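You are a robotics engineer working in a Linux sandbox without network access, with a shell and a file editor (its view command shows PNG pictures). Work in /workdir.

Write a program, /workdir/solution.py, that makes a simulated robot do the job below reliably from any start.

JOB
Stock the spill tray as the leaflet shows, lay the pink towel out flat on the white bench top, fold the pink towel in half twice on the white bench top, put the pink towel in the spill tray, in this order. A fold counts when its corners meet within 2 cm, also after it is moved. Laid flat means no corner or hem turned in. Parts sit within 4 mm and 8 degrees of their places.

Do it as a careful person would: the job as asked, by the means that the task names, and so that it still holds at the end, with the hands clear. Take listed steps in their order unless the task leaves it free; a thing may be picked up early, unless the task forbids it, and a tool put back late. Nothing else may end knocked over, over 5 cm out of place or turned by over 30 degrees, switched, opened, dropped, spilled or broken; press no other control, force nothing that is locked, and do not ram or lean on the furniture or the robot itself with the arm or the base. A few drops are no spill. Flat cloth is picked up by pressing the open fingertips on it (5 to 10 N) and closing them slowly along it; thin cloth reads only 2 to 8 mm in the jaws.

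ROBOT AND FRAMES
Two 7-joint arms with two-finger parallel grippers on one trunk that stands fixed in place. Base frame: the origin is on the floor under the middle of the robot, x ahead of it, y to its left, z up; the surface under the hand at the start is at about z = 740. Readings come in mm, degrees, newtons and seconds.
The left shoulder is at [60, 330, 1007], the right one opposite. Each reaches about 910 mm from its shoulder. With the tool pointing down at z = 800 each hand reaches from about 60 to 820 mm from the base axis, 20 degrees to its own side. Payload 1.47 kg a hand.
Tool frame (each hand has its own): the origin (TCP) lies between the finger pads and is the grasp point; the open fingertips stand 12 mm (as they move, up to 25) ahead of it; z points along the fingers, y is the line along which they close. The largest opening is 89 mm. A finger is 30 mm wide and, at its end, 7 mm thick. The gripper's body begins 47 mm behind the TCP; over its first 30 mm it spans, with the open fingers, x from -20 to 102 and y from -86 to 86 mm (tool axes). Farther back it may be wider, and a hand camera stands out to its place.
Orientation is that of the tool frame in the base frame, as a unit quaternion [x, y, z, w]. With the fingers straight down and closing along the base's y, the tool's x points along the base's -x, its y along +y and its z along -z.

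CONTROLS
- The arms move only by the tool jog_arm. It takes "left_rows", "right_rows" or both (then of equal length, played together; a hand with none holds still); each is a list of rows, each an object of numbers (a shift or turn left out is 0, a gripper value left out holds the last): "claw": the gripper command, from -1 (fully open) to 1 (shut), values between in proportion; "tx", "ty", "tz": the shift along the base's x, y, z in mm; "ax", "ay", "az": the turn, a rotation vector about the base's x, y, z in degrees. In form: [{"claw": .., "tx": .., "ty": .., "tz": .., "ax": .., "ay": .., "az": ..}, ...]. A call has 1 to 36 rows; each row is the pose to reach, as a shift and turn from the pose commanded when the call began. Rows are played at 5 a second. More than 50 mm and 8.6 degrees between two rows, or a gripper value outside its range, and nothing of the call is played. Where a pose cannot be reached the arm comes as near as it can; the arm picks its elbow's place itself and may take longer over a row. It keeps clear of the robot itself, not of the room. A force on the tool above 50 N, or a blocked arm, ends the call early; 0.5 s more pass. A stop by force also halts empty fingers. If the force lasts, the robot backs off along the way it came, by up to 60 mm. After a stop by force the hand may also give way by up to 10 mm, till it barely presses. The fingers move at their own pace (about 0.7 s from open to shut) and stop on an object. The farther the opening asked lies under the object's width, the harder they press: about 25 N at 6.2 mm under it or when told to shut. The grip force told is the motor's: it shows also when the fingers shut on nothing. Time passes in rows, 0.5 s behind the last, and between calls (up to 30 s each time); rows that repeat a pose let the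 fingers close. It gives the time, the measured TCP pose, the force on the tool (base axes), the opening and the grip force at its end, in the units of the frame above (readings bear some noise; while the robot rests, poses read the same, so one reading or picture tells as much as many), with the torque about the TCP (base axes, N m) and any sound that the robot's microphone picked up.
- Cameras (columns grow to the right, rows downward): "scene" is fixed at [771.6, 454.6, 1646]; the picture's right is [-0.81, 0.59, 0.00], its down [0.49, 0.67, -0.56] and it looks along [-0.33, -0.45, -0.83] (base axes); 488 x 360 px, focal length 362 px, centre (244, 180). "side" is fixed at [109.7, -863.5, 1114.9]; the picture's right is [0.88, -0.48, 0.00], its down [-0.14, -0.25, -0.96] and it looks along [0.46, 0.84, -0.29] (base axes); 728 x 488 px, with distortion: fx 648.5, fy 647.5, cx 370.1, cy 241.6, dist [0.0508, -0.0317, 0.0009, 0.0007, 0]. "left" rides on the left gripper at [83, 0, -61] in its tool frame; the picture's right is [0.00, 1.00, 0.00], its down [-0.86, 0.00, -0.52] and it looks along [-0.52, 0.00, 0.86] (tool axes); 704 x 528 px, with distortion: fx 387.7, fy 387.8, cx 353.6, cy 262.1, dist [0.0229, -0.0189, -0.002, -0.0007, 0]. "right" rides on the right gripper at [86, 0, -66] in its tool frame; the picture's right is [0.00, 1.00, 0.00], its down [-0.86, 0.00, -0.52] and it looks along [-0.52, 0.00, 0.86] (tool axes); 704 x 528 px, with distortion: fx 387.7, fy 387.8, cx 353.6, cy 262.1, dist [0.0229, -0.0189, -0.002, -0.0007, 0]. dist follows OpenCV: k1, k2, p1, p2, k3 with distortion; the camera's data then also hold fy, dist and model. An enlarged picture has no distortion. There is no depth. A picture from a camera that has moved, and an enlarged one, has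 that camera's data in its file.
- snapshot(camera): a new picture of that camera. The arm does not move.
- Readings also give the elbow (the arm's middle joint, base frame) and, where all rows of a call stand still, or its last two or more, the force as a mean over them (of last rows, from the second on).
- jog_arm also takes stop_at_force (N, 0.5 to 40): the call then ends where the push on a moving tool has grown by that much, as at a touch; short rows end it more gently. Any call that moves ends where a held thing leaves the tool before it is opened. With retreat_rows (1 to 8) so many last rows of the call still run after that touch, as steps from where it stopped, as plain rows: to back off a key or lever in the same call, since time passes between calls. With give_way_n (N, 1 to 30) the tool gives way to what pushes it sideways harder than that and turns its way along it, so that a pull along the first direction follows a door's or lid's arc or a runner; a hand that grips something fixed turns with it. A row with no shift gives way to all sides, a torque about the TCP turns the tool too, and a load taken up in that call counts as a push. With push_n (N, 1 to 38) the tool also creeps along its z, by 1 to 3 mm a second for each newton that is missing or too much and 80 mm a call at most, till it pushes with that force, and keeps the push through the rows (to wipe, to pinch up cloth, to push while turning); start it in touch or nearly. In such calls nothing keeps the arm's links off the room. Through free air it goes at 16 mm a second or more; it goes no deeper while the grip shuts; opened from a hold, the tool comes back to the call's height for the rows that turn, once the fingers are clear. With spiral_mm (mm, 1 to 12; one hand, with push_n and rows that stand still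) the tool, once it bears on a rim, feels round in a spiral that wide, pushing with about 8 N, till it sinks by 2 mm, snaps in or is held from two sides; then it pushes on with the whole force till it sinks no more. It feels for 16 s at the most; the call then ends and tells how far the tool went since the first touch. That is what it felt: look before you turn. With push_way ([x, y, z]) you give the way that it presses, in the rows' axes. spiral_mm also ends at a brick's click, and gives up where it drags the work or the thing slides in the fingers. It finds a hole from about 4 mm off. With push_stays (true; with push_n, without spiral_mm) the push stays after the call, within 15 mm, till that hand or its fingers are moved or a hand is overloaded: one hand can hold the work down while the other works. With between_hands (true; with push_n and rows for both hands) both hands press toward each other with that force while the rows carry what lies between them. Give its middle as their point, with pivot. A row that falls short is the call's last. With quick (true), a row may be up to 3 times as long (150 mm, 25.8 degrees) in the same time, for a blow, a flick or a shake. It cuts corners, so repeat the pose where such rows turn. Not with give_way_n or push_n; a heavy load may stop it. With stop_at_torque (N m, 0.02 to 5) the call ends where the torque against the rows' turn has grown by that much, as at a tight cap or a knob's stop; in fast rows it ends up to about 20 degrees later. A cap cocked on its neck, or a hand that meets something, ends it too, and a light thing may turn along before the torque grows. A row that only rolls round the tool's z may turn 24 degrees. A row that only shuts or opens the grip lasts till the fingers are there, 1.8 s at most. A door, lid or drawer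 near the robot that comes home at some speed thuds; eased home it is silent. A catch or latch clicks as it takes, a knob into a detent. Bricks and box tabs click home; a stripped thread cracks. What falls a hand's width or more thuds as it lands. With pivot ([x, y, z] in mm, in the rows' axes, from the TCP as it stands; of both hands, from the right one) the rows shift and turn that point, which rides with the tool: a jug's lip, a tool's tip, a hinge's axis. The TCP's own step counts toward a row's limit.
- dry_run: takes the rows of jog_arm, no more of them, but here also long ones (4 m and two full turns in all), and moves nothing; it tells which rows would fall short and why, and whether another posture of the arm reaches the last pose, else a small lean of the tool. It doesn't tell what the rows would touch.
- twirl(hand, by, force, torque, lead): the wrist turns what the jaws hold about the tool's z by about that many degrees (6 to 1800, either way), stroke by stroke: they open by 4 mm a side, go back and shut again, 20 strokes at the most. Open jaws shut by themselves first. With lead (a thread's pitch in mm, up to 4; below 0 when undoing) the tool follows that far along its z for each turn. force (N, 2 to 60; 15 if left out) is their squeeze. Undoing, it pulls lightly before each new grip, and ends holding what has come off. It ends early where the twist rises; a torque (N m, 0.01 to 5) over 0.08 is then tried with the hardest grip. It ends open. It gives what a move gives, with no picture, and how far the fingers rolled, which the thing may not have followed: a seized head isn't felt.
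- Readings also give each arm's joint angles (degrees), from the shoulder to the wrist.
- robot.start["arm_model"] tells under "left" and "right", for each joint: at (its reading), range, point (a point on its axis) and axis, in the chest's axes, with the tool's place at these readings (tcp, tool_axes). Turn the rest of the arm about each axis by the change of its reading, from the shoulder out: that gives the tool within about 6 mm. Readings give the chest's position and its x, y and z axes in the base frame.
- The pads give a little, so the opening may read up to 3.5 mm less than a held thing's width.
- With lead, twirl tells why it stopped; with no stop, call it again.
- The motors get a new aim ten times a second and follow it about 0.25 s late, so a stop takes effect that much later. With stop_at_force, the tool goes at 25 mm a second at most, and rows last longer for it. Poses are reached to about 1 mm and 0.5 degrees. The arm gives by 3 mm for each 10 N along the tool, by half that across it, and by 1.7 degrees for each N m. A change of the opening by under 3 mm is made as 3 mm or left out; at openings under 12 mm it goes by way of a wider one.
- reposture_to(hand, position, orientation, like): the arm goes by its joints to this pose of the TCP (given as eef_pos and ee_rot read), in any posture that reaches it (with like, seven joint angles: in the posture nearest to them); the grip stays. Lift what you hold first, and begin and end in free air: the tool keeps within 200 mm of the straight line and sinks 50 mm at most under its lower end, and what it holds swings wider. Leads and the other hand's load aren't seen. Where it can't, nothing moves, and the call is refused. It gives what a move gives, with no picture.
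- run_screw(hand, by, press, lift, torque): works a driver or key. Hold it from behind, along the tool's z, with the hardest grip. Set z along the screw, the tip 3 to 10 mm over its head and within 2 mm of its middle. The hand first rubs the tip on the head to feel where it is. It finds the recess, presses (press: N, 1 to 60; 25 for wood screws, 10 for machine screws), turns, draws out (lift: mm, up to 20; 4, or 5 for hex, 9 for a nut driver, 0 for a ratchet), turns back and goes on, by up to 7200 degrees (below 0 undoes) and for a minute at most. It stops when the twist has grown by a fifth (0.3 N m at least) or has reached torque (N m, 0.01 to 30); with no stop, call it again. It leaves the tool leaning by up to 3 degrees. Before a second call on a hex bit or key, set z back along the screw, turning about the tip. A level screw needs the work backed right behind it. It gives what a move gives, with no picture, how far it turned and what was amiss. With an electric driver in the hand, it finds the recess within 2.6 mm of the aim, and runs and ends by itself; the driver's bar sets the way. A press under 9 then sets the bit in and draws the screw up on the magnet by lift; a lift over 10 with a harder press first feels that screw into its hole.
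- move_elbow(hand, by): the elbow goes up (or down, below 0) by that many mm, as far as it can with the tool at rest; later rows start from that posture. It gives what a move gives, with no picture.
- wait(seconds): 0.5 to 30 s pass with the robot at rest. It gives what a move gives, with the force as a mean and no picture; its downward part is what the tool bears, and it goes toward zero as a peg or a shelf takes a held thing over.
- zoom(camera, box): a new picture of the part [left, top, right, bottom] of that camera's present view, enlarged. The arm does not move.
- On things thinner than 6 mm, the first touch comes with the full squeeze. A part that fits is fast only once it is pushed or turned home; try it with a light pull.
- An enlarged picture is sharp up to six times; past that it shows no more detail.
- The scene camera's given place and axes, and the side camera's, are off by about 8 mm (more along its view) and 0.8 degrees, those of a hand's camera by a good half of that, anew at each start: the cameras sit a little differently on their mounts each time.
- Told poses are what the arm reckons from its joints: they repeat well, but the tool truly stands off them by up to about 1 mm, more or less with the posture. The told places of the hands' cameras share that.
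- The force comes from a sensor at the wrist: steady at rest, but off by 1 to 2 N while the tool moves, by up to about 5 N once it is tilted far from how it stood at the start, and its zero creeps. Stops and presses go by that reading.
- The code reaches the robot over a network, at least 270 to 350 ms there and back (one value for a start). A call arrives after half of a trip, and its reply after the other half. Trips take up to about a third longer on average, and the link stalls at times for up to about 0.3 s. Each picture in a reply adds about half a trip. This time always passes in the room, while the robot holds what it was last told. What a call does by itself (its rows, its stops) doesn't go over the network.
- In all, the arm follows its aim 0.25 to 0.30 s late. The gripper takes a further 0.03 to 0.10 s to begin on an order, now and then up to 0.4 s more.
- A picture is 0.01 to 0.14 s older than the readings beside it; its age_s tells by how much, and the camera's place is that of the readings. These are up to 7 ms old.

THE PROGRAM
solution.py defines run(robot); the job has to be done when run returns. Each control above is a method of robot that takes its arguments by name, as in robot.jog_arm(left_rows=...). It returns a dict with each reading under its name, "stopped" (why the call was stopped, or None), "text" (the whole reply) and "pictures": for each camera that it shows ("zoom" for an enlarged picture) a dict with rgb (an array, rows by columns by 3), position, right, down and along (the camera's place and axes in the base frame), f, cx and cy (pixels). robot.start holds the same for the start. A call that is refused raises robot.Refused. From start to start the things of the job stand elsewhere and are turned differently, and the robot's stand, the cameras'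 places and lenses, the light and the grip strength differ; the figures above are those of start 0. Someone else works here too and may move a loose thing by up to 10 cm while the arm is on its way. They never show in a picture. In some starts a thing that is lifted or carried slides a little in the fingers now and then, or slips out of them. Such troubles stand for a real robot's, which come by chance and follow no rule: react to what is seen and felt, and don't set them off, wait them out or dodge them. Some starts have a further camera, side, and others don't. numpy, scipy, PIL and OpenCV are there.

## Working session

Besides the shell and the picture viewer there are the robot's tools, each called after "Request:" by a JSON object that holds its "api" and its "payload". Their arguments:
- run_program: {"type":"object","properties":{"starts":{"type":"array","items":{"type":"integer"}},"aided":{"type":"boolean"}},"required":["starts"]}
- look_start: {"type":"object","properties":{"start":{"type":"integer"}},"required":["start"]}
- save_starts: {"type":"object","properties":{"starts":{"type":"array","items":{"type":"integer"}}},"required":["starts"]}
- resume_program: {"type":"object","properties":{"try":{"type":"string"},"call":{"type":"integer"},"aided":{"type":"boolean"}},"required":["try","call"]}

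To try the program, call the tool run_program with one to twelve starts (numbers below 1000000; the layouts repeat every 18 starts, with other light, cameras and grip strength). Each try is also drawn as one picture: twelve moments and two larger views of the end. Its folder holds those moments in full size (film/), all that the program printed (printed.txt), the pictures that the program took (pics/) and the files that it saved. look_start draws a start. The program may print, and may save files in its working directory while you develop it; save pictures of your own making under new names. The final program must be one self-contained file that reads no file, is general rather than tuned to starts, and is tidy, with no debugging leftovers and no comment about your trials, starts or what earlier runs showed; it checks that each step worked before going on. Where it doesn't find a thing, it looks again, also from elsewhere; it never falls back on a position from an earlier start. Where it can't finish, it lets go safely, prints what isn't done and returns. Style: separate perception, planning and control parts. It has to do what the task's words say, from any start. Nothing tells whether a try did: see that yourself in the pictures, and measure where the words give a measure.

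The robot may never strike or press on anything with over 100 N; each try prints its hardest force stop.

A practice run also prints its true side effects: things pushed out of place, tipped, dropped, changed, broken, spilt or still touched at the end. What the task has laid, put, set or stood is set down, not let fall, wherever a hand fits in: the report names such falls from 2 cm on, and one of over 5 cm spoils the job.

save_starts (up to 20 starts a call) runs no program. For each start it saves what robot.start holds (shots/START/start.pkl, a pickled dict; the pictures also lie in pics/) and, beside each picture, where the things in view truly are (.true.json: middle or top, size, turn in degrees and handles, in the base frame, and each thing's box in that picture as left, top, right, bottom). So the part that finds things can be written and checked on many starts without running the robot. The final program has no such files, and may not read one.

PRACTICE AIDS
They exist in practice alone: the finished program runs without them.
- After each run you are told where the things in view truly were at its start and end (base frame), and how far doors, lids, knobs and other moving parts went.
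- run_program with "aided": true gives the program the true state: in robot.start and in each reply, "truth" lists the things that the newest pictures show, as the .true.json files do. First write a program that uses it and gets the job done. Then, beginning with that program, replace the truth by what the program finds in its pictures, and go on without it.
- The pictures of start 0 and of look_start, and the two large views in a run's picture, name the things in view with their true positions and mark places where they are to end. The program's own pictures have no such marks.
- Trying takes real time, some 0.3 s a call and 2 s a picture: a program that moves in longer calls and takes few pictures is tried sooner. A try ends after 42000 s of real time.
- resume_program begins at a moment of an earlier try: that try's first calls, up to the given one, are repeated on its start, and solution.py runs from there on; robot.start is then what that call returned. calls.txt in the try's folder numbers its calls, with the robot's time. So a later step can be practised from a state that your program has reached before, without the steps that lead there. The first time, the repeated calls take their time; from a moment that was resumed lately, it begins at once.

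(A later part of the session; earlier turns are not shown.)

```bash
cd /workdir && cat src/i_cloth_plan.py
```

```text
# ======================================================================================
# Planning: room for handling the towel
# ======================================================================================

HANG_Z = 1160.0
LAY_Z = 772.0
SHUT = 10.0
ARMS_APART, WRISTS_APART = 85.0, 180.0


@dataclass(frozen=True)
class Pinch:
    """How cloth is taken: from which opening, with what push, on how many layers, the least it then reads,
    and how far inside a tip."""
    opening: float
    push: float
    layers: int
    least: float
    inset: float = 0.0

    @property
    def z(self):
        return BENCH_Z + fingertip_lead(0) + 0.55 * self.layers * TOWEL_LAYER

    def after(self, misses):
        """The wider and firmer pinch that is tried after so many misses."""
        return replace(self, opening=min(self.opening + 8 * (misses % 4), 86.0), push=self.push + misses % 4)


def is_steady(hand, pose):
    """Near the shoulder, fingers that lean away from it bring two pairs of joints in line, and the arm may swing."""
    outward = (pose.pos - SHOULDER[hand])[:2]
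    return norm(outward) > 520 or pose.lean @ unit(outward) < 3


def pinch_poses(hand, xy, way, pinch, lean=0.0):
    """The poses at xy that close across this way and lean along it, the one that winds the wrist less first."""
    middle = middle_yaw(hand, xy)
    yaws = sorted((wound(hand, xy, bearing(way) + turn) for turn in (0, 180)), key=lambda yaw: abs(yaw - middle))
    poses = [Pose(at_height(xy, pinch.z), yaw, lean * way) for yaw in yaws]
    return [pose for pose in poses if can_take(hand, pose) and is_steady(hand, pose)]


def hovering(pose):
    """Where a hand checks the towel's place before it comes down to this pose."""
    return pose.shifted(at_height(-1.5 * pose.lean, LOOK_BACK))


def leaning_out(hand, pose):
    """The pose, its fingers leant so that the wrist is neither out of reach nor right over the shoulder."""
    outward, distance = unit((pose.pos - SHOULDER[hand])[:2]), norm((pose.pos - SHOULDER[hand])[:2])
    pose = replace(pose, lean=pose.lean - max(210.0 - distance, 0.0) / 4.3 * outward)
    leant = (replace(pose, lean=pose.lean + angle * outward) for angle in np.arange(0.0, 31.0, 3.0))
    return next((option for option in leant if in_reach(hand, option.shifted(10 * outward))), pose)


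class Room:
    """The space that the towel and the hands have on the bench."""

    def __init__(self, world):
        self.world = world
        self.obstacles = Obstacles(world.solids(towel=False))

    def is_bare(self, xy):
        """Whether this is a spot of the bench top itself."""
        return xy[0] > self.world.front_x + 8 and self.world.levels_at(xy) != [] and outside_by(
            rectangle(TRAY_SIZE), self.world.tray.to_local(xy))[0] > 0

    def fits(self, paths, opening, gap=8.0):
        """Whether the hands can go these ways in step, clear of the things on the bench and of each other."""
        if not all(can_take(hand, pose) for hand, path in paths.items() for pose in path):
            return False
        points = hand_points(opening)
        for poses in zip(*paths.values()):
            if self.obstacles.gap([pose.to_base(points) for pose in poses]) < gap:
                return False
            grippers = [pose.to_base(points[points[:, 2] > -90]) for pose in poses]
            wrists = [pose.to_base([0, 0, -WRIST_BEHIND_TCP])[:2] for pose in poses]
            arms = [np.linspace(SHOULDER[hand][:2], wrist, 20) for hand, wrist in zip(paths, wrists)]
            if len(poses) == 2 and (least_distance(*grippers) < 14 or norm(wrists[0] - wrists[1]) < WRISTS_APART
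                                    or least_distance(*arms) < ARMS_APART):
                return False
        return True

    def fits_pinch(self, poses, pinch):
        return (self.fits({hand: [pose] for hand, pose in poses.items()}, pinch.opening)
                and self.fits({hand: [hovering(pose)] for hand, pose in poses.items()}, FULL_OPENING))

    @property
    def hanging_spot(self):
        """Where the right hand holds the towel up: well over the bench, and left of the tray."""
        return np.array([min(self.world.front_x + 190, 470.0),
                         max(tray_solid(self.world.tray)[:, 1].max() + 60, -30.0)])


def least_distance(first, second):
    return cKDTree(first).query(second)[0].min()


# ======================================================================================
# Planning: spreading the towel
# ======================================================================================

# The first takes all that lies at a tip; the second takes only the top layer of a folded towel.
TIP_PINCH = Pinch(44.0, 7.0, 1, 2.2, 18.0)
TOP_PINCH = Pinch(36.0, 6.0, 2, 2.2, 50.0)
TAUT_SHORTFALL = 48.0
FOLDING_Y, NEAREST_X, FARTHEST_X = 215.0, 610.0, 702.0
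LEAST_PROMISE = 0.33


@dataclass(frozen=True)
class Line:
    """Two hands side by side: their middle, the bearing from the right one to the left one, and their distance."""
    middle: np.ndarray
    way: float
    span: float

    def spot(self, hand):
        return self.middle + at_height(SIDE[hand] * self.span / 2 * heading(self.way), 0.0)

    def splay(self, hand):
        """How a hand leans to keep the wrists apart."""
        return -SIDE[hand] * max(WRISTS_APART + 25 - self.span, 0.0) / 8.4 * heading(self.way)

    def toward(self, other, share):
        return Line(*(a + share * (b - a) for a, b in
                      ((self.middle, other.middle), (self.way, other.way), (self.span, other.span))))


@dataclass(frozen=True)
class Hold:
    """The towel held by two tips. side is 1 where its body lies to the left of the line, else -1; the yaws,
    counted from the line's bearing, point each hand along its corner's diagonal."""
    pinches: dict
    line: Line
    side: float
    yaws: dict

    def paths(self, lines):
        return {hand: [leaning_out(hand, Pose(line.spot(hand), line.way + self.yaws[hand], line.splay(hand)))
                       for line in lines] for hand in HANDS}

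    def outward(self, hand):
        """The way that a hand's corner points when the towel is laid down."""
        return unit([self.side, SIDE[hand]])

    def lifting(self, room):
        """The lines from the pinches up to where the towel hangs free."""
        span = float(np.clip(self.line.span - 14, 150.0, 316.0))
        low = Line(self.line.middle + 70 * UP, max(self.line.way, 18.0), span)
        high = Line(low.middle + 170 * UP, low.way, max(span, 190.0))
        return [low] + [high.toward(hanging(room, high.span), share) for share in np.linspace(0, 1, 7)]


def hanging(room, span):
    return Line(at_height(room.hanging_spot + [0, span / 2], HANG_Z), 90.0, span)


def body_side(cloth, left, right):
    """1 if the towel lies to the left of the line from the right spot to the left one, else -1."""
    return 1.0 if (cloth.middle - right) @ across(left - right) > 0 else -1.0


def holds_on(room, cloth, tips, pinch):
    """The ways in which the hands can take these tips, one each, and hang the towel up."""
    spots = {hand: tip.xy + pinch.inset * tip.inward for hand, tip in tips.items()}
    between = spots["left"] - spots["right"]
    line = Line(at_height((spots["left"] + spots["right"]) / 2, pinch.z), 90 + wrap(bearing(between) - 90),
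                norm(between))
    side = body_side(cloth, spots["left"], spots["right"])
    diagonals = {"right": 45 * side, "left": 180 - 45 * side}
    for leans in ((0, 0), (0, -10), (10, 10), (8, -16), (18, 18)):
        for poses in itertools.product(*(pinch_poses(hand, spots[hand], tips[hand].inward, pinch, lean)
                                         for hand, lean in zip(HANDS, leans))):
            pinches = dict(zip(HANDS, poses))
            hold = Hold(pinches, line, side, {
                hand: pose.yaw - line.way + wrap(line.way + diagonals[hand] - bearing(tips[hand].inward))
                for hand, pose in pinches.items()})
            if room.fits_pinch(pinches, pinch) and room.fits(hold.paths(hold.lifting(room)), SHUT):
                yield hold


def ranked_tips(cloth, notes):
    """The towel's tips, likeliest corner first. Each note is a spot and the doubt that it adds to a tip there."""
    tips = [replace(tip, doubt=max(tip.doubt + sum(more for spot, more in notes if norm(tip.xy - spot) < 50), -3.5))
            for tip in cloth.tips()]
    return sorted(tips, key=lambda tip: tip.doubt)


def pair_chances(cloth, first, second):
    """How likely two tips are the ends of a long side, of a short side and of a diagonal.
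    How far apart they are tells the more, the more open the towel lies."""
    distance = norm(first.xy - second.xy)
    lengths, spreads = np.array([368.0, 273.0, 452.0]), np.array([9.0, 7.0, 16.0])
    straight = np.interp(cloth.cover, [0.3, 0.6, 0.9], [0.1, 0.6, 0.9])
    densities = (straight * np.exp(-0.5 * ((distance - lengths) / spreads) ** 2) / (2.5 * spreads)
                 + (1 - straight) * 2 * distance / lengths ** 2 * (distance < lengths + spreads))
    corners = 1 / ((1 + np.exp(first.doubt)) * (1 + np.exp(second.doubt)))
    weights = corners * densities / 3
    return weights / (weights.sum() + (1 - corners) * np.interp(distance, [380, 420], [1 / 380, 1 / 3000]))


def overhang(cloth, first, second):
    """How much of the towel lies on the lesser side of the line through two tips."""
    offsets = (cloth.outline - first.xy) @ across(unit(second.xy - first.xy))
    return min(offsets.max(), -offsets.min())


def choose_hold(room, cloth, notes, pinch):
    """The two-handed hold that promises most, or None. A side promises less if other cloth may lie across it,
    or if it cannot be laid down with a wipe over the bench's edge."""
    tips = [tip for tip in ranked_tips(cloth, notes) if room.is_bare(tip.xy + pinch.inset * tip.inward)]
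    options = []
    for left, right in itertools.permutations(tips, 2):
        between = left.xy - right.xy
        if norm(between) > 95 and unit(between)[1] > -0.5:
            sides = np.array([1.0, 0.85] if body_side(cloth, left.xy, right.xy) > 0 else [0.9, 0.5])
            sides *= [1.0, 0.5 if cloth.cover > 0.985 else 1.0]
            sides *= np.interp(overhang(cloth, left, right), [30, 70], [1.0, 0.6])
            options.append((pair_chances(cloth, left, right) @ [*sides, 0.5], {"left": left, "right": right}))
    for promise, pair in sorted(options, key=lambda option: -option[0]):
        for hold in holds_on(room, cloth, pair, pinch) if promise > LEAST_PROMISE else ():
            if room.fits(hold.paths([hanging(room, 420.0)]), SHUT) and all(laying(room, hold, span) for span in (230, 340, 450)):
                return hold
    return None


def laying(room, hold, span):
    """The lines that take the hanging towel to the bench, and those that draw it out there; or None.

    Drawn away from the robot, it is first let down before the bench's edge, which wipes its lower corners out.
    """
    length = TOWEL_SHORT if span > (TOWEL_LONG + TOWEL_SHORT) / 2 - TAUT_SHORTFALL else TOWEL_LONG
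    front, y = room.world.front_x, hanging(room, span).middle[1]
    y = max(y, FOLDING_Y) if length == TOWEL_SHORT else y
    for shorter, aside in itertools.product((0, 30, 60, 90, 130), (0, 40, 80)):
        if hold.side > 0:
            end = np.clip(front + length + 22, NEAREST_X, FARTHEST_X) - shorter
            there = [(front - 40, length + 50), (front - 40, length - 75)]
            drawing = [(front + 50, length - 75), (0.45 * front + 0.55 * end, 0.46 * length), (end - 80, 45)]
        else:
            end = max(front + (70 if length == TOWEL_SHORT else 20), 325.0)
            start = min(end + length + 40, FARTHEST_X) - shorter
            there = [(start, length + 30), (start, length + 5)]
            drawing = [(start - 45, length - 25), ((start + end) / 2, 0.53 * length), (end + 80, 55)]
        drawing += [(end - 25 * hold.side, 12), (end, 0), (end - 6 * hold.side, 0)]
        there, drawing = ([Line(np.array([x, y + aside, min(LAY_Z + z, HANG_Z)]), 90.0, span) for x, z in steps]
                          for steps in (there, drawing))
        if room.fits(hold.paths(there + drawing), TIP_PINCH.opening):
            return there, drawing
    return None


def choose_spot(room, cloth, notes, pinch):
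    """A hand and its pose for taking the towel at one spot, at a tip or else anywhere; or None."""
    spots = [(tip.xy + pinch.inset * tip.inward, tip.inward) for tip in ranked_tips(cloth, notes)]
    spots += [(cloth.middle + share * (xy - cloth.middle), unit(cloth.middle - xy))
              for share in (0.7, 0.4, 0.1) for xy in cloth.outline[::25]]
    for (xy, way), hand in itertools.product(spots, HANDS):
        on_rack = TRAY_TOP - BENCH_Z if room.world.levels_at(xy)[-1:] == [TRAY_TOP] else 0.0
        for pose in pinch_poses(hand, xy, way, pinch):
            if xy[0] > room.world.front_x + 12 and room.fits_pinch({hand: pose.shifted(on_rack * UP)}, pinch):
                return hand, pose.shifted(on_rack * UP)
    return None


def trailing(room, hand, pose):
    """One hand's ways to lift the towel clear by one spot, to wipe its tail over the bench's edge,
    and to draw it out to the left."""
    (x, y), before = room.hanging_spot, room.world.front_x - 30
    lift = [pose.pos + 100 * UP, pose.at_z(HANG_Z).pos, (x, y, HANG_Z + 70)]
    wipe = [(before, y, HANG_Z + 70), (before, y, HANG_Z - 20), (x - 70, y, HANG_Z - 20)]
    draw = [(x, y + 70, HANG_Z - 45), (x + 10, y + 230, 985), (x, y + 420, 790), (x, y + 435, LAY_Z)]
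    return [[drawn_in(hand, leaning_out(hand, Pose(np.array(stop), pose.yaw))) for stop in way] for way in (lift, wipe, draw)]


# ======================================================================================
# Planning: folding the towel and putting it in the tray
# ======================================================================================

@dataclass(frozen=True)
class Spine:
    """A spot of a fold or an edge, on the surface; the way that it faces; and the yaw and the sideways lean of a
    hand that holds it there.

    A step gives the place of the outer fingertip, ahead of that spot and above the surface, then the fingers' lean
    toward the towel, and their opening.
    """
    pos: np.ndarray
    way: np.ndarray
    yaw: float
    splay: np.ndarray = field(default_factory=lambda: np.zeros(2))

    def pose(self, ahead, up, lean, opening):
        axes = turn3(at_height(lean * across(self.way), 0.0)) @ Pose(self.pos, self.yaw, self.splay).axes
        fingertip = self.pos + at_height(ahead * self.way, up)
        to_middle = opening / 2 * axes[:, 1] * np.sign(axes[:2, 1] @ -self.way)
        return Pose.from_axes(fingertip + to_middle - fingertip_lead(opening) * axes[:, 2], axes, self.yaw)

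    def poses(self, steps):
        return [self.pose(*step) for step in steps]

    def shifted(self, shift):
        return replace(self, pos=self.pos + at_height(shift, 0.0))


def stepping(spines, steps):
    return {hand: spine.poses(steps) for hand, spine in spines.items()}


def letting_go(steps, width):
    """The steps that follow these: the inner finger stays as a backstop, so the cloth can only fall outward."""
    ahead, up, lean, _ = steps[-1]
    out, rise = width * heading(max(-lean, 0))
    return tuple((ahead + share * out, up + share * rise + higher, lean, SHUT + share * width)
                 for share, higher in ((0.22, 0), (0.44, 0), (0.67, 3), (0.86, 8), (1.0, 16)))


def peering(room, hand, point, outward, elevation):
    """A hand's pose for looking at a point from that side and so steeply, or None."""
    for distance, most_slant in itertools.product((250, 310, 200), (38, 52, 62)):
        level, up = distance * heading(elevation)
        eye, slant = point + at_height(level * outward, up), (elevation - 90) * outward
        easy = middle_yaw(hand, eye)
        yaw = easy + np.clip(wrap(bearing(slant) - easy), -135, 135)
        pose = Pose(eye, yaw, slant - np.clip(slant @ heading(yaw), 12, most_slant) * heading(yaw))
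        pose = replace(pose, pos=eye - pose.axes @ CAMERA_IN_TOOL)
        if pose.pos[2] > BENCH_Z + 55 and is_steady(hand, pose) and room.fits({hand: [pose]}, FULL_OPENING, gap=20.0):
            return pose
    return None


# Corners are looked at from these sides, counted from their diagonal, and this steeply.
SIGHTS = ((0, 84), (42, 62), (30, 42), (20, 28), (-20, 28), (0, 47), (-30, 42), (-42, 62), (0, 65))


def inspection(room, point, outward):
    """The hand that can look at a corner from the most sides, and its poses for that."""
    options = [(hand, [pose for side, elevation in SIGHTS
                       if (pose := peering(room, hand, point, turn2(side) @ outward, elevation))]) for hand in HANDS]
    return max(options, key=lambda option: len(option[1]) + 0.5 * (option[0] == "right"))


# The first fold: the towel, hung by a long side, is laid out half way, and that side is brought back over it.
# The steps give the hands' distance behind the edge that lies on the bench, and their height.
LOWER_EDGE_X, LONG_SPAN = 395.0, 339.0
LAY_HALF = ((170, 90), (145, 104))
BRING_BACK = ((142, 104), (120, 110), (87, 92), (56, 64), (34, 38), (19, 18), (13, 3))
# The upper layer will lie inside the second fold, where it gains in length.
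INNER_LEAD = 8.0
RIDGE_STROKE = Pinch(40.0, 3.0, 2, 0.0, 55.0)


def laying_half(room, span):
    """The lines that wipe the hanging towel's lower half over the bench's edge and draw it out."""
    front, y = room.world.front_x, max(hanging(room, span).middle[1], FOLDING_Y)
    steps = [(front - 40, TOWEL_SHORT + 50), (front - 40, TOWEL_SHORT - 75), (front + 50, TOWEL_SHORT - 75)]
    steps += [(LOWER_EDGE_X + behind, z) for behind, z in LAY_HALF]
    return [Line(np.array([x, y, LAY_Z + z]), 90.0, span) for x, z in steps]


def hold_for_halving(room, cloth, pinch):
    """A hold on a long side of the flat towel that has the cameras facing outward, or None."""
    tips = [min(cloth.tips(), key=lambda tip: norm(tip.xy - corner)) for corner in cloth.corners()]
    for left, right in sorted((tips[:2], tips[2:]), key=lambda pair: pair[1].xy[1] - pair[0].xy[1]):
        for hold in holds_on(room, cloth, {"left": left, "right": right}, pinch):
            paths = hold.paths(laying_half(room, LONG_SPAN))
            if all(heading(paths[hand][0].yaw) @ hold.outward(hand) > 0 for hand in HANDS) and room.fits(paths, SHUT):
                return hold
    return None


def long_side(tips):
    """The long side that faces the robot, from one or both of its corners."""
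    hand, tip = next(iter(tips.items()))
    way = bearing(tips["left"].xy - tips["right"].xy) if len(tips) == 2 else bearing(tip.inward) + 90 + 45 * SIDE[hand]
    middle = np.mean([tip.xy - SIDE[hand] * TOWEL_LONG / 2 * heading(way) for hand, tip in tips.items()], 0)
    return Line(at_height(middle, BENCH_Z), way, TOWEL_LONG)


def over_ridges(hold, edge):
    """The hands' poses on the diagonals of the corners that they have laid on this side."""
    inset = RIDGE_STROKE.inset / np.sqrt(2)
    middle = edge.middle[:2] + inset * heading(edge.way - 90) + INNER_LEAD * heading(edge.way)
    line = Line(at_height(middle, RIDGE_STROKE.z), edge.way, LONG_SPAN + 20 - 2 * inset)
    return {hand: path[0] for hand, path in hold.paths([line]).items()}


def bringing_back(edge, span):
    """The lines that take the held side onto the one that lies on the bench."""
    middle = edge.middle[:2] + INNER_LEAD * heading(edge.way)
    return [Line(at_height(middle + behind * heading(edge.way - 90), LAY_Z + z), edge.way, span)
            for behind, z in BRING_BACK]


# The second fold: both hands take the strip's right end, draw the strip back till they both reach its left end,
# and turn the one over onto the other. They take it so far from its loose side, and lean apart to give the wrists room.
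LANES, SPLAY, MEETING_Y = {"left": 119.0, "right": 35.0}, 12.0, 220.0
END_PINCH = Pinch(56.0, 8.0, 2, 3.5)
TAKE_END, RAISE_END = (5, 5, 12, END_PINCH.opening), (-16, 40, 8, SHUT)
DRAW_BACK = ((-203, 110, -10, SHUT), (-238, 150, -10, SHUT), (-133, 168, 0, SHUT))
TURN_OVER = ((-100, 135, 4, SHUT), (-64, 100, 10, SHUT), (-40, 55, 10, SHUT), (-27, 27, 12, SHUT), (-20, 14, 12, SHUT))
LET_END_GO = letting_go(TURN_OVER, 36.0)
SMOOTH_END = (0, 10, 0, RIDGE_STROKE.opening)
# So much cloth is gathered in the jaws, and unfolds as it is let go.
GATHERED = {"left": 30.0, "right": 25.0}


def folding(room, cloth):
    """Each hand's spot at the strip's end that is taken and at the other, and how far that is drawn; or None."""
    last, first = cloth.straight_side(heading(180))
    way = unit(last - first)
    starts, goals = {}, {}
    for hand, lane in LANES.items():
        start, goal = (cloth.edge_near(corner - lane * across(way), end * way) for corner, end in ((first, -1), (last, 1)))
        inward = SIDE[hand] * across(way)
        starts[hand] = Spine(at_height(start, BENCH_Z), -way, wound(hand, start, bearing(inward)), SPLAY * inward)
        goals[hand] = replace(starts[hand], pos=at_height(goal - GATHERED[hand] * way, BENCH_Z + 2 * TOWEL_LAYER), way=way)
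    drawn = way * min(MEETING_Y - last[1], 0)
    paths = {hand: starts[hand].poses((TAKE_END, RAISE_END))
             + goals[hand].shifted(drawn).poses(DRAW_BACK + TURN_OVER + LET_END_GO) for hand in HANDS}
    fit = way[1] > 0.95 and all(room.fits({hand: path}, END_PINCH.opening) for hand, path in paths.items())
    return (starts, goals, drawn) if fit else None


def in_step(spines, shifts):
    """The hands' spots, each shifted; across their way both are shifted alike, so as not to stretch the edge."""
    mean = np.mean(list(shifts.values()), 0)
    return {hand: spine.shifted(mean + (shifts.get(hand, mean) - mean) @ spine.way * spine.way)
            for hand, spine in spines.items()}


# The right hand gathers the folded towel's open end into a pleat, which keeps its four corners together. The hanging
# fold is let down at one end of the well, and the fingers lean outward, so that the pleat springs open before it lands.
STACK_PINCH = Pinch(66.0, 14.0, 4, 12.5)
TAKE_STACK, STACK_LANE = (2, 6, 5, STACK_PINCH.opening), 55.0
LAY_IN = ((-186, 170, 0, SHUT), (-186, 113, 0, SHUT), (-146, 99, -10, SHUT), (-106, 72, -24, SHUT), (-72, 46, -36, SHUT),
          (-57, 34, -36, SHUT))
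LET_STACK_GO = letting_go(LAY_IN, 66.0)
END_IN_WELL = 85.0
CARRY_Z = 1050.0


def swinging(start, goal):
    """The right hand's way across, high enough for the hanging towel to clear what stands in the tray."""
    return [drawn_in("right", start.toward(goal, share).at_z(CARRY_Z)) for share in np.linspace(0, 1, 9)]


def into_tray(room, cloth, way):
    """Where the folded towel's open end, which faces that way, is taken and where it is to lie in the well; or None.
    Its corners are best seen there if they lie away from the rack."""
    tray, corners = room.world.tray, cloth.side_facing(way)
    way = unit(corners[0] + corners[1] - corners[2] - corners[3])
    edge = cloth.edge_near(corners[1] - STACK_LANE * across(way), way)
    options = []
    for end, turn in itertools.product((-1, 1), (90, -90)):
        onward = end * heading(tray.yaw)
        aside = (edge - cloth.middle) @ across(way) - 10
        xy = tray.to_base(WELL_CENTRE) + END_IN_WELL * onward + aside * across(onward)
        start = Spine(at_height(edge, BENCH_Z), way, wound("right", edge, bearing(way) + turn))
        goal = Spine(at_height(xy, TRAY_FLOOR), onward, wound("right", xy, bearing(onward) + turn))
        if room.fits_pinch({"right": start.pose(*TAKE_STACK)}, STACK_PINCH) and all(
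                room.fits({"right": [goal.pose(*step)]}, step[3], gap=2.0) for step in LAY_IN + LET_STACK_GO):
            sights = inspection(room, at_height(xy + STACK_LANE * across(onward), TRAY_FLOOR), turn2(45) @ onward)[1]
            cramped = norm(goal.pose(*LAY_IN[-1]).to_base([0, 0, -WRIST_BEHIND_TCP]) - SHOULDER["right"]) < 275
            options.append((len(sights) - 1.2 * end - 10 * cramped, start, goal))
    return max(options, key=lambda option: option[0])[1:] if options else None
```

```bash
cd /workdir && cat src/q_stock.py; cat dev/common.py dev/x_spy.py dev/x_towel.py dev/x_var.py; wc dev/x_carry.py
```

```text
# ======================================================================================
# The job: stocking the tray
# ======================================================================================

PECKS = 2.3 * np.array([(0, 0), (1, 0), (-1, 0), (0, 1), (0, -1), (1, 1), (-1, -1), (1, -1), (-1, 1), (2, 0), (-2, 0)])


class Stocker:
    def __init__(self, worker):
        self.worker, self.rig, self.world = worker, worker.rig, worker.world

    def stock(self, item):
        """Seat an item in its pocket; if it cannot be taken for that as it is, first set it where it can."""
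        for _ in range(14):
            if item in self.world.stocked:
                return
            if item not in self.world.loose:
                self.search(item)
            direct = grasps(self.world, "right", item, self.world.loose[item], for_pocket=True)
            if not direct:
                if not self.shift(item):
                    self.make_room(item)
                continue
            grasp = self.take(item, direct[0], True)
            if grasp is not None:
                self.seat(item, grasp)
        raise Trouble(f"the {item.name} is not in its pocket")

    def shift(self, item):
        """Have either hand set the item down in a better place. False if neither can get at it."""
        options = [grasp for hand in HANDS for grasp in grasps(self.world, hand, item, self.world.loose[item])]
        grasp = self.take(item, min(options, key=lambda option: option.cost), False) if options else None
        if grasp is not None:
            self.relay(item, grasp)
        return bool(options)

    def make_room(self, item):
        """Set aside a neighbour of an item that no hand can get at; failing that, draw a lying one into the open.
        It is then looked for again."""
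        loose = self.world.loose
        distances = {other: norm(frame.pos - loose[item].pos) for other, frame in loose.items() if other != item}
        if not any(self.shift(other) for other in sorted(distances, key=distances.get) if distances[other] < 130):
            frame = loose.pop(item)
            plan = None if frame.is_upright else dragging(self.world, item, frame)
            if plan:
                self.drag(*plan)

    def drag(self, hand, pose, shift):
        self.worker.go(hand, pose.shifted(60 * UP), 0.0)
        if self.rig.move(hand, pose.shifted(-14 * UP), stop_at_force=3, speed=25):
            self.rig.move(hand, self.rig.pose(hand).shifted(shift), speed=25)
        self.rig.move(hand, self.rig.pose(hand).shifted(90 * UP), speed=80)

    def search(self, item):
        for hand in sorted(HANDS, key=lambda h: self.rig.is_at(h, parking(h))):
            self.worker.note_things(self.worker.sweep(hand) + [self.rig.look("scene")], [item], fallen=True)
            if item in self.world.loose:
                return
        raise Trouble(f"the {item.name} was not found")

    def measure(self, hand, item):
        """Look at an item from where the hand is and note it as stocked, loose or lost. Returns a loose one's pose."""
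        view = self.rig.look(hand)
        before = self.world.loose.pop(item, None)
        self.follow_others(view)
        if is_seated(view, item, self.world.pocket(item)):
            self.world.stocked.append(item)
            return None
        for score, frame in spot_item(view, item, self.world.levels_at, fallen=True)[:3]:
            share = score - 0.05
            if frame.is_upright:
                frame, share = fit_top(view, item, frame)
            if score > 0.55 and share > 0.5:
                self.world.loose[item] = as_before(view, item, frame, before)
                return self.world.loose[item]
        return None

    def follow_others(self, view):
        """Note where loose items that the picture shows clearly have been moved to."""
        for item, before in self.world.loose.items():
            for score, frame in spot_item(view, item, self.world.levels_at, fallen=True)[:1]:
                if score > 0.8 and 12 < norm(item_middle(item, frame) - item_middle(item, before)) < 130:
                    self.world.loose[item] = frame

    def take(self, item, grasp, for_pocket):
        """Look, close in and grip. Returns the grasp as made, or None if the item was not as expected."""
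        hand, expected = grasp.hand, self.world.loose[item]
        if self.worker.go(hand, grasp.backed_off(LOOK_BACK), FULL_OPENING) == FELL_SHORT:
            self.world.unreached.append(grasp)
            return None
        frame = self.measure(hand, item)
        if frame is None or norm(frame.pos - expected.pos) > 20:
            return None
        options = [option for option in grasps(self.world, hand, item, frame, for_pocket)
                   if turn_between(option.pose, grasp.pose) < 25]
        if not options:
            return None
        grasp = min(options, key=lambda option: turn_between(option.pose, grasp.pose))
        self.rig.move(hand, grasp.backed_off(LOOK_BACK), grasp.backed_off(item.height - item.grip_height + 36.0))
        again = self.measure(hand, item)
        if again is not None and norm(item_middle(item, again) - item_middle(item, frame)) < 7:
            if not self.rig.move(hand, grasp.pose, opening=grasp.opening, stop_at_force=7):
                self.rig.settle(hand, grasp.pose)
                self.rig.grip({hand: grasp.width + 6})
                self.rig.grip({hand: grasp.width - 7})
                if self.holds(grasp):
                    return grasp
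            self.rig.grip({hand: grasp.opening})
        self.rig.move(hand, grasp.backed_off(LOOK_BACK))
        return None

    def holds(self, grasp):
        return abs(self.rig.opening(grasp.hand) - grasp.width + 0.5) < 3.5

    def carry(self, item, grasp, goal):
        """Take the held item to a pose. If it is lost on the way, rise and look for it."""
        self.worker.go(grasp.hand, goal, load=grasp.held.to_base(item_solid(item)), but=[item])
        return self.still_holds(item, grasp)

    def still_holds(self, item, grasp):
        if self.holds(grasp):
            return True
        pose = self.rig.pose(grasp.hand)
        self.rig.move(grasp.hand, drawn_in(grasp.hand, pose.shifted(60 * UP)), opening=grasp.opening)
        self.worker.look_from_above(grasp.hand, viewing(grasp.hand, at_height(pose.pos, BENCH_Z), 400, pose.yaw))
        self.measure(grasp.hand, item)
        return False

    def as_held(self, item, grasp):
        """The grasp as it now is, seen by the hand's camera."""
        return replace(grasp, pose=self.rig.pose(grasp.hand),
                       held=spot_in_hand(self.rig.look(grasp.hand), item, grasp.held))

    def relay(self, item, grasp):
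        """Set the held item down where the right hand can take it better."""
        hand = grasp.hand
        goal = relay_pose(self.world, item, grasp)
        if not self.carry(item, grasp, goal.shifted(50 * UP)):
            return
        self.rig.move(hand, goal.shifted(-12 * UP), stop_at_force=3, speed=25)
        if self.still_holds(item, grasp):
            self.rig.grip({hand: grasp.opening})
            grasp = replace(grasp, pose=self.rig.pose(hand))
            frame = grasp.pose.carrying(grasp.held)
            self.world.loose[item] = resting(item, item_middle(item, frame)[:2], frame.axes)
            self.rig.move(hand, grasp.backed_off(LOOK_BACK))

    def check_tray(self, item, grasp):
        """Refine the tray's place from a picture past the held item. False if the tray is no longer there."""
        view = self.rig.look("right")
        hiding = self.world.stocked_solids() + [view.hand_pose.carrying(grasp.held).to_base(item_solid(item))]
        tray = refine_tray(view, self.world.tray, hiding)
        self.world.tray = tray or self.world.tray
        return tray is not None

    def bring_to_pocket(self, item, grasp):
        """Bring the held item over its pocket, along the rack's free part. Returns the grasp as it then is, or None."""
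        over = pocket_pose(self.world, item).shifted((TRAY_TOP - TRAY_FLOOR + 50) * UP)
        if not self.carry(item, grasp, over.shifted(35 * heading(self.world.tray.yaw))):
            return None
        if not self.check_tray(item, grasp):
            self.relay(item, replace(grasp, pose=self.rig.pose("right")))
            self.world.tray = self.worker.find_tray()
            return None
        self.rig.move("right", pocket_pose(self.world, item).at_z(over.pos[2]), speed=60)
        return self.as_held(item, grasp) if self.still_holds(item, grasp) else None

    def seat(self, item, grasp):
        """Put the held item in its pocket and look at it there; if it will not go in, set it down again."""
        now = self.bring_to_pocket(item, grasp)
        if now is None:
            return
        swung = now.held.axes[:, 2] @ grasp.held.axes[:, 2] < 0.999
        if swung or not self.insert(item, grasp):
            if self.still_holds(item, now):
                self.relay(item, replace(now, pose=self.rig.pose("right")))
            return
        self.rig.grip({"right": grasp.width + 16})
        self.rig.move("right", self.rig.pose("right").at_z(TRAY_FLOOR + item.grip_height + LOOK_BACK + 15))
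        self.rig.grip({"right": FULL_OPENING})
        self.measure("right", item)

    def insert(self, item, grasp):
        """Lower the item till it bears; while that is on the pocket's rim, lift it and try beside. False if in vain."""
        seated = pocket_pose(self.world, item)
        over = z = self.rig.pose("right").pos[2]
        for offset in PECKS:
            goal = seated.shifted(turn2(self.world.tray.yaw) @ offset)
            self.rig.move("right", self.rig.pose("right").at_z(z), goal.at_z(z), goal.at_z(z), speed=40)
            self.rig.move("right", goal.shifted(-6 * UP), stop_at_force=4, speed=25)
            pose = self.rig.pose("right")
            if not self.holds(grasp):
                return True
            if pose.pos[2] < goal.pos[2] + 12 or pose.carrying(self.as_held(item, grasp).held).pos[2] < TRAY_FLOOR + 14:
                return True
            z = pose.pos[2] + 6
        self.rig.move("right", self.rig.pose("right").at_z(over))
        return False
import sys,glob,pickle,json
sys.path.insert(0,'/workdir/dev')
from montage import mont
for f in sorted(glob.glob('/workdir/src/*.py')): exec(compile(open(f).read(),f,'exec'))
def tdict(tr):
    return {t['name']+('T' if 'top' in t else ''):t for t in tr}
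def start_truth(s):
    T={}
    for f in glob.glob(f'/workdir/shots/{s}/pics/*.true.json'): T.update(tdict(json.load(open(f))['things']))
    return T
def start(s): return pickle.load(open(f'/workdir/shots/{s}/start.pkl','rb'))
def save(im,name='a'): cv2.imwrite(f'/workdir/view/{name}.png',np.ascontiguousarray(im[...,::-1]) if im.ndim==3 else im)
def poly(im,px,col,closed=True,k=1):
    cv2.polylines(im,[np.round(((np.asarray(px)+.5)*k-.5)*16).astype(np.int32)],closed,col,1,cv2.LINE_AA,4)
def loadpic(path):
    p=json.load(open(path[:-4]+'.json')); p['rgb']=cv2.imread(path)[...,::-1].copy(); return p

import pickle, time, traceback
np.set_printoptions(suppress=True, linewidth=200, precision=1)
class Spy:
    """Development wrapper: keeps the truth and the pictures."""
    def __init__(self, robot):
        self._r=robot; self.start=robot.start; self.Refused=robot.Refused; self.T={}; self.n=0; self.data=[]; self.reading=robot.start; self.rig=None; self.real={}; self.t0=time.time()
        self._note(robot.start)
    def _note(self,r):
        for t in r.get('truth',[]):
            if 'centre' in t: self.T[t['name']]=t
    def __getattr__(self,name):
        def f(**k):
            t0=time.time(); r=getattr(self._r,name)(**k); self.n+=1; self._note(r); self.real[name]=self.real.get(name,0)+time.time()-t0
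            if 'left_eef_pos' in r: self.reading=r
            if r.get('stopped'): print('  [%d] stopped: %s'%(self.n,r['stopped'][:90]))
            for c,p in r.get('pictures',{}).items():
                cam=k.get('camera',c)
                self.data.append(dict(tag=str(self.n),cam=cam,pic=p,truth=r.get('truth',[]),white=None if self.rig is None else self.rig.whites.get(cam),mount=None if self.rig is None or cam not in HANDS else self.rig.mounts[cam].copy(),reading={a:b for a,b in self.reading.items() if a not in('pictures','truth','text')}))
            return r
        return f
    def dump(self): print('REAL',round(time.time()-self.t0),{k:round(v) for k,v in self.real.items()},len(self.data),'pics'); pickle.dump(self.data,open('data.pkl','wb'))
    def err(self,name,place,period=360):
        t=self.T.get(name)
        return None if t is None or place is None else '%s %.1f z%d tilt%d'%((place.xy-t['centre'][:2]).round(1),wrap(place.yaw-t['yaw'],period),t['foot_top_z'][0],t['tilt'])
    def ferr(self,item,f):
        t=self.T.get(item.name)
        return None if t is None or f is None else '%s %.1f %s | z%d tilt%d'%((item_middle(item,f)-t['centre']).round(1),0 if item.is_round else wrap(f.yaw-t['yaw'],90),'up' if f.is_upright else 'LYING %d'%f.yaw,t['foot_top_z'][0],t['tilt'])
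def trace(spy,obj,name,show=lambda r,*a,**k:r):
    f=getattr(obj,name) if not isinstance(obj,dict) else obj[name]
    def g(*a,**k):
        r=f(*a,**k); print('  [%d t%d] %s'%(spy.n,spy.reading['time'],name),show(r,*a,**k)); return r
    if isinstance(obj,dict): obj[name]=g
    else: setattr(obj,name,g)
def trace_stock(spy,w,st):
    def inh(it):
        t=spy.T.get(it.name); return t and ((w.rig.pose('right').to_local(t['centre'])-[0,0,it.grip_height-it.height/2]).round(1),t['tilt'])
    trace(spy,st,'measure',lambda r,h,it:(h,it.name[:8],spy.ferr(it,r)))
    trace(spy,st,'search',lambda r,it:spy.ferr(it,w.world.loose.get(it)))
    trace(spy,st,'take',lambda r,it,g,fp:(g.hand,r is not None,'lean',round(norm(g.pose.lean)),fp))
    trace(spy,st,'relay',lambda r,it,g:spy.ferr(it,w.world.loose.get(it)))
    trace(spy,st,'as_held',lambda r,it,g:((r.held.pos-g.held.pos).round(1),'true',inh(it)))
    trace(spy,st,'insert',lambda r,it,g:(r,(w.rig.pose('right').pos-pocket_pose(w.world,it).pos).round(1)))
    trace(spy,st.seat.__func__.__globals__,'refine_tray',lambda r,*a:spy.err('spill tray',r))
    trace(spy,st.seat.__func__.__globals__,'fit_tray',lambda r,*a,**k:round(float(r[2]),2))
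    trace(spy,st,'make_room')
    f=w.rig.follow
    def follow(paths,*a,**k):
        r=f(paths,*a,**k)
        if r==FELL_SHORT: print('  [%d] FELL SHORT'%spy.n,{h:(w.rig.pose(h).pos.round(),p[-1].pos.round(),round(p[-1].yaw),w.rig.reading[h+'_joint angles']) for h,p in paths.items()},[b for a,b in w.rig.reading.items() if 'reach' in a])
        return r
    w.rig.follow=follow
def do_stock(spy,w):
    st=Stocker(w); trace_stock(spy,w,st)
    w.survey()
    print('mounts',{h:w.rig.mounts[h].round(2).tolist() for h in HANDS},'tray',spy.err('spill tray',w.world.tray),'leaf',spy.err('leaflet',w.world.leaflet),w.world.front_x,w.rig.reading['time'])
    for it,p in w.world.loose.items(): print('  ',it.name,spy.ferr(it,p))
    for it in KIT:
        st.stock(it); print('STOCKED',it.name,spy.ferr(it,w.world.pocket(it)),w.rig.reading['time'],spy.n)
    print('STATE',[[*map(float,p.xy.round(1)),round(float(p.yaw),1)] for p in (w.world.tray,w.world.leaflet)]+[w.world.front_x,[w.rig.mounts[h].round(2).tolist() for h in HANDS],[[round(float(x),3) for x in w.rig.whites[h]] for h in HANDS]])
def corners(spy): return np.array(spy.T['pink towel']['own_corners']) if 'pink towel' in spy.T else np.zeros((4,3))
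def tinfo(spy):
    t=spy.T.get('pink towel')
    if not t: return ''
    c=corners(spy); d=np.linalg.norm(c[:,None,:2]-c[None,:,:2],axis=2)
    return 'open %.2f top %d z%s d01,12,23,30,02,13 %s'%(t['lies_open'],t['top_z'],(c[:,2]-743).astype(int).tolist(),[int(d[a,b]) for a,b in((0,1),(1,2),(2,3),(3,0),(0,2),(1,3))])
def rel(spy,way):
    """folded once: top corner minus bottom corner (out, along +y), near -y first; twice: L2..L4 minus L1 (out, toward the loose edge)"""
    c=corners(spy); A=np.array([way,across(way)]).T
    if np.ptp(c[:,:2]@A,axis=0).max()<120:
        order=ORDER or list(np.argsort(c[:,2])); c=c[order]; A[:,1]*=np.sign((c[:,:2].mean(0)-spy.T['pink towel']['centre'][:2])@A[:,1])
        d=np.linalg.norm(c[:,None,:2]-c[None,:,:2],axis=2).max()
        return ' REL %s z%s max %d'%(((c[1:,:2]-c[0,:2])@A).round().astype(int).tolist(),(c[:,2]-c[0,2]).astype(int).tolist(),d)
    A[:,1]*=np.sign(A[1,1]); i=np.argsort(c[:,1]); r=[sorted(i[k:k+2],key=lambda j:BOTTOM.index(j) if BOTTOM else c[j,2]) for k in(0,2)]
    ORDER[:]=[r[1][0],r[1][1],r[0][1],r[0][0]]
    return ' REL %s'%np.array([(c[b,:2]-c[a,:2])@A for a,b in r]).round().astype(int).tolist()
ORDER=[]; BOTTOM=[]
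def which(spy,xy):
    d=np.linalg.norm(corners(spy)[:,:2]-xy[:2],axis=1); return '%d@%d'%(d.argmin(),d.min())
def trace_towel(spy,w,f):
    H=f.hands; G=f.finish.__func__.__globals__
    inwell=lambda r:outside_by(w.world.well,r.middle)[0]<0
    def obs(r,folds=0,*a):
        c=r.corners(); sides=np.linalg.norm(np.roll(c,-1,0)-c,axis=1)
        return 'f%d cover %.2f mid %s ang %d sides %s mis %s dbt %s | %s'%(folds,r.cover,r.middle.astype(int),wrap(bearing(c[1]-c[0])-90,180),sides.round().astype(int),np.array(r.misfit(TOWEL_SHAPES[folds][0])).round().astype(int),np.sort([t.doubt for t in r.tips()])[:4].max(initial=0).round(1),tinfo(spy)[:18 if folds else 999]+(rel(spy,-f.fold_faces)+(' well %.0f %s'%(outside_by(w.world.well,r.outline).max(),(w.world.tray.to_local(r.middle)-WELL_CENTRE).round()) if inwell(r) else '') if folds else ''))
    trace(spy,H,'observe',obs)
    g=H.pinch
    def pinch(poses,pn):
        tags={h:which(spy,p.pos) for h,p in poses.items()}
        try: g(poses,pn)
        except Mishap: print('  [%d] take FAILED'%spy.n,tags,{h:w.rig.pose(h).pos.round() for h in poses}); raise
        print('  [%d] take'%spy.n,tags,{h[0]:w.rig.opening(h) for h in poses})
    H.pinch=pinch
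    p0=w.rig.press
    def press(hands,*a):
        r=p0(hands,*a)
        if min(w.rig.opening(h) for h in hands)<3 or len(hands)==1: print('  [%d] press'%spy.n,{h[0]:(w.rig.opening(h),w.rig.pose(h).pos[2],w.rig.force(h)[2]) for h in hands})
        return r
    w.rig.press=press
    trace(spy,H,'stretch',lambda r,room,hold,span:('span',round(r),'side',hold.side))
    pl=w.rig.play
    def play(paths,ops,**k):
        pl(paths,ops,**k)
        if ops[-1]==0: print('  [%d] scoop'%spy.n,{h[0]:(w.rig.opening(h),round(w.rig.force(h)[2],1)) for h in paths})
    w.rig.play=play
    def local(sps):
        out={}
        for h,sp in sps.items():
            c=corners(spy); c=c[np.argsort(np.linalg.norm(c[:,:2]-sp.pos[:2],axis=1))[:2 if f.folds==0 else 4]]
            if f.folds: c=corners(spy)[ORDER]
            else: c=c[np.argsort(c[:,2])]
            out[h[0]]=np.c_[(c[:,:2]-sp.pos[:2])@np.array([sp.way,across(sp.way)]).T,c[:,2]-743].round().astype(int).tolist()
        return str(out if f.folds==0 else out.get('r','left only')).replace(' ','')
    spy.local=local
    trace(spy,H,'follow_edge',lambda r,cloth,sps,*a:({h[0]:r[h].round().tolist() for h in r},local({h:sps[h].shifted(r[h]) for h in r})))
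    def cb(r,e):
        c=corners(spy); BOTTOM[:]=list(np.argsort(c[:,2])); t=c[BOTTOM[:2]]; t=t[np.argsort(-t[:,1])]
        return str((r[1],(r[0].middle-e.middle)[:2].round().tolist(),round(r[0].way-90),'seen-true',[(r[0].spot(h)-x)[:2].round().tolist() for h,x in zip(HANDS,t)])).replace('.0','')
    trace(spy,H,'lower_edge',cb)
    sd=H.smooth_down
    def smooth(hands,*a,**k):
        P={h:w.rig.pose(h).pos for h in hands}; c=corners(spy); I={h:min(BOTTOM[2:] if f.folds==0 and BOTTOM else range(4),key=lambda i:norm(c[i]-P[h])) for h in hands}; ops=[w.rig.opening(h) for h in hands]; sd(hands,*a,**k); c2=corners(spy)
        print('  [%d] smooth'%spy.n,ops,str({h[0]:[(x[I[h]]-P[h]).round().astype(int).tolist() for x in(c,c2)] for h in hands}).replace(' ',''))
    H.smooth_down=smooth
    lg=H.let_go
    def let_go(sps,steps):
        print('  [%d] before release'%spy.n,local(sps),w.rig.force('right').round()); lg(sps,steps); print('  [%d] after release'%spy.n,local(sps))
    H.let_go=let_go
    spy.hang=None
    trace(spy,f,'shake_out',lambda r,*a:''); trace(spy,f,'recover',lambda r,*a:'')
    c0=H.carry
    def carry(paths,*a):
        try: c0(paths,*a)
        except Mishap: print('  [%d] carry LOST'%spy.n,{h[0]:(w.rig.opening(h),w.rig.pose(h).pos.round(),p[-1].pos.round()) for h,p in paths.items()}); raise
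        if spy.hang is not None and len(paths)==1:
            p=w.rig.pose('right'); sp=spy.hang; spy.hang=None; way=turn2(p.yaw-sp.yaw)@sp.way; c=corners(spy)[ORDER]-p.to_base([0,0,25])
            print('  [%d] hanging'%spy.n,str(np.c_[c[:,:2]@np.array([way,across(way)]).T,c[:,2]].round().astype(int).tolist()).replace(' ',''),'lean',(p.lean@np.array([way,across(way)]).T).round())
    H.carry=carry
def do_towel(spy,w,more=lambda *a:0):
    f=Folder(w); trace_towel(spy,w,f); G=f.finish.__func__.__globals__; G['MOST_GOES']=15
    more(spy,w,f); p0=f.put_in_tray
    def put(*a):
        r=p0(*a)
        if r: f.spread=lambda *a:1/0
        return r
    f.put_in_tray=put
    f.finish(); print('DONE',spy.n,tinfo(spy))
def snap(rig,point,half=110,cams=('side','scene')):
    for cam in cams:
        if cam not in FIXED:
            try: FIXED[cam]=View(rig.robot._r.snapshot(camera=cam)['pictures'][cam],np.ones(3))
            except Exception: FIXED[cam]=None
        v=FIXED[cam]
        if v is None: continue
        px=v.project(np.array(point,float)); r=half/v.pixel_size(point); h,w_=v.rgb.shape[:2]
        box=[max(px[0]-r*1.3,0),max(px[1]-r,0),min(px[0]+r*1.3,w_),min(px[1]+r,h)]
        if box[2]-box[0]>10 and box[3]-box[1]>10: rig.call('zoom',camera=cam,box=[int(b) for b in box]); return
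FIXED={}
def closeup(w,hand,point,outward,elev,dist=230,half=55):
    rig=w.rig; point=np.array(point,float)
    eye=point+dist*at_height(outward*np.cos(np.radians(elev)),np.sin(np.radians(elev)))
    lean=max(90-elev-35,0); p=Pose(eye,wound(hand,eye,bearing(-outward)),-lean*outward); p=replace(p,pos=eye-p.axes@CAMERA_IN_TOOL)
    if not can_take(hand,p) or not Room(w.world).fits({hand:[p]},89): print('  cannot view',hand,elev,p.pos.round(),round(p.yaw)); return
    w.park(OTHER[hand])
    if abs(rig.pose(hand).yaw-p.yaw)>100 or rig.is_at(hand,parking(hand)): w.swing_over(hand,p)
    rig.move(hand,p,opening=89); v=rig.look(hand); px=v.project(point); r=max(half/v.pixel_size(point),44)
    rig.call('zoom',camera=hand,box=[int(b) for b in (px[0]-r*4/3,px[1]-r,px[0]+r*4/3,px[1]+r)])
SECONDS=7200
def vary(G,rng): return dict(p='A',s=0)
  164   718 13772 dev/x_carry.py
```

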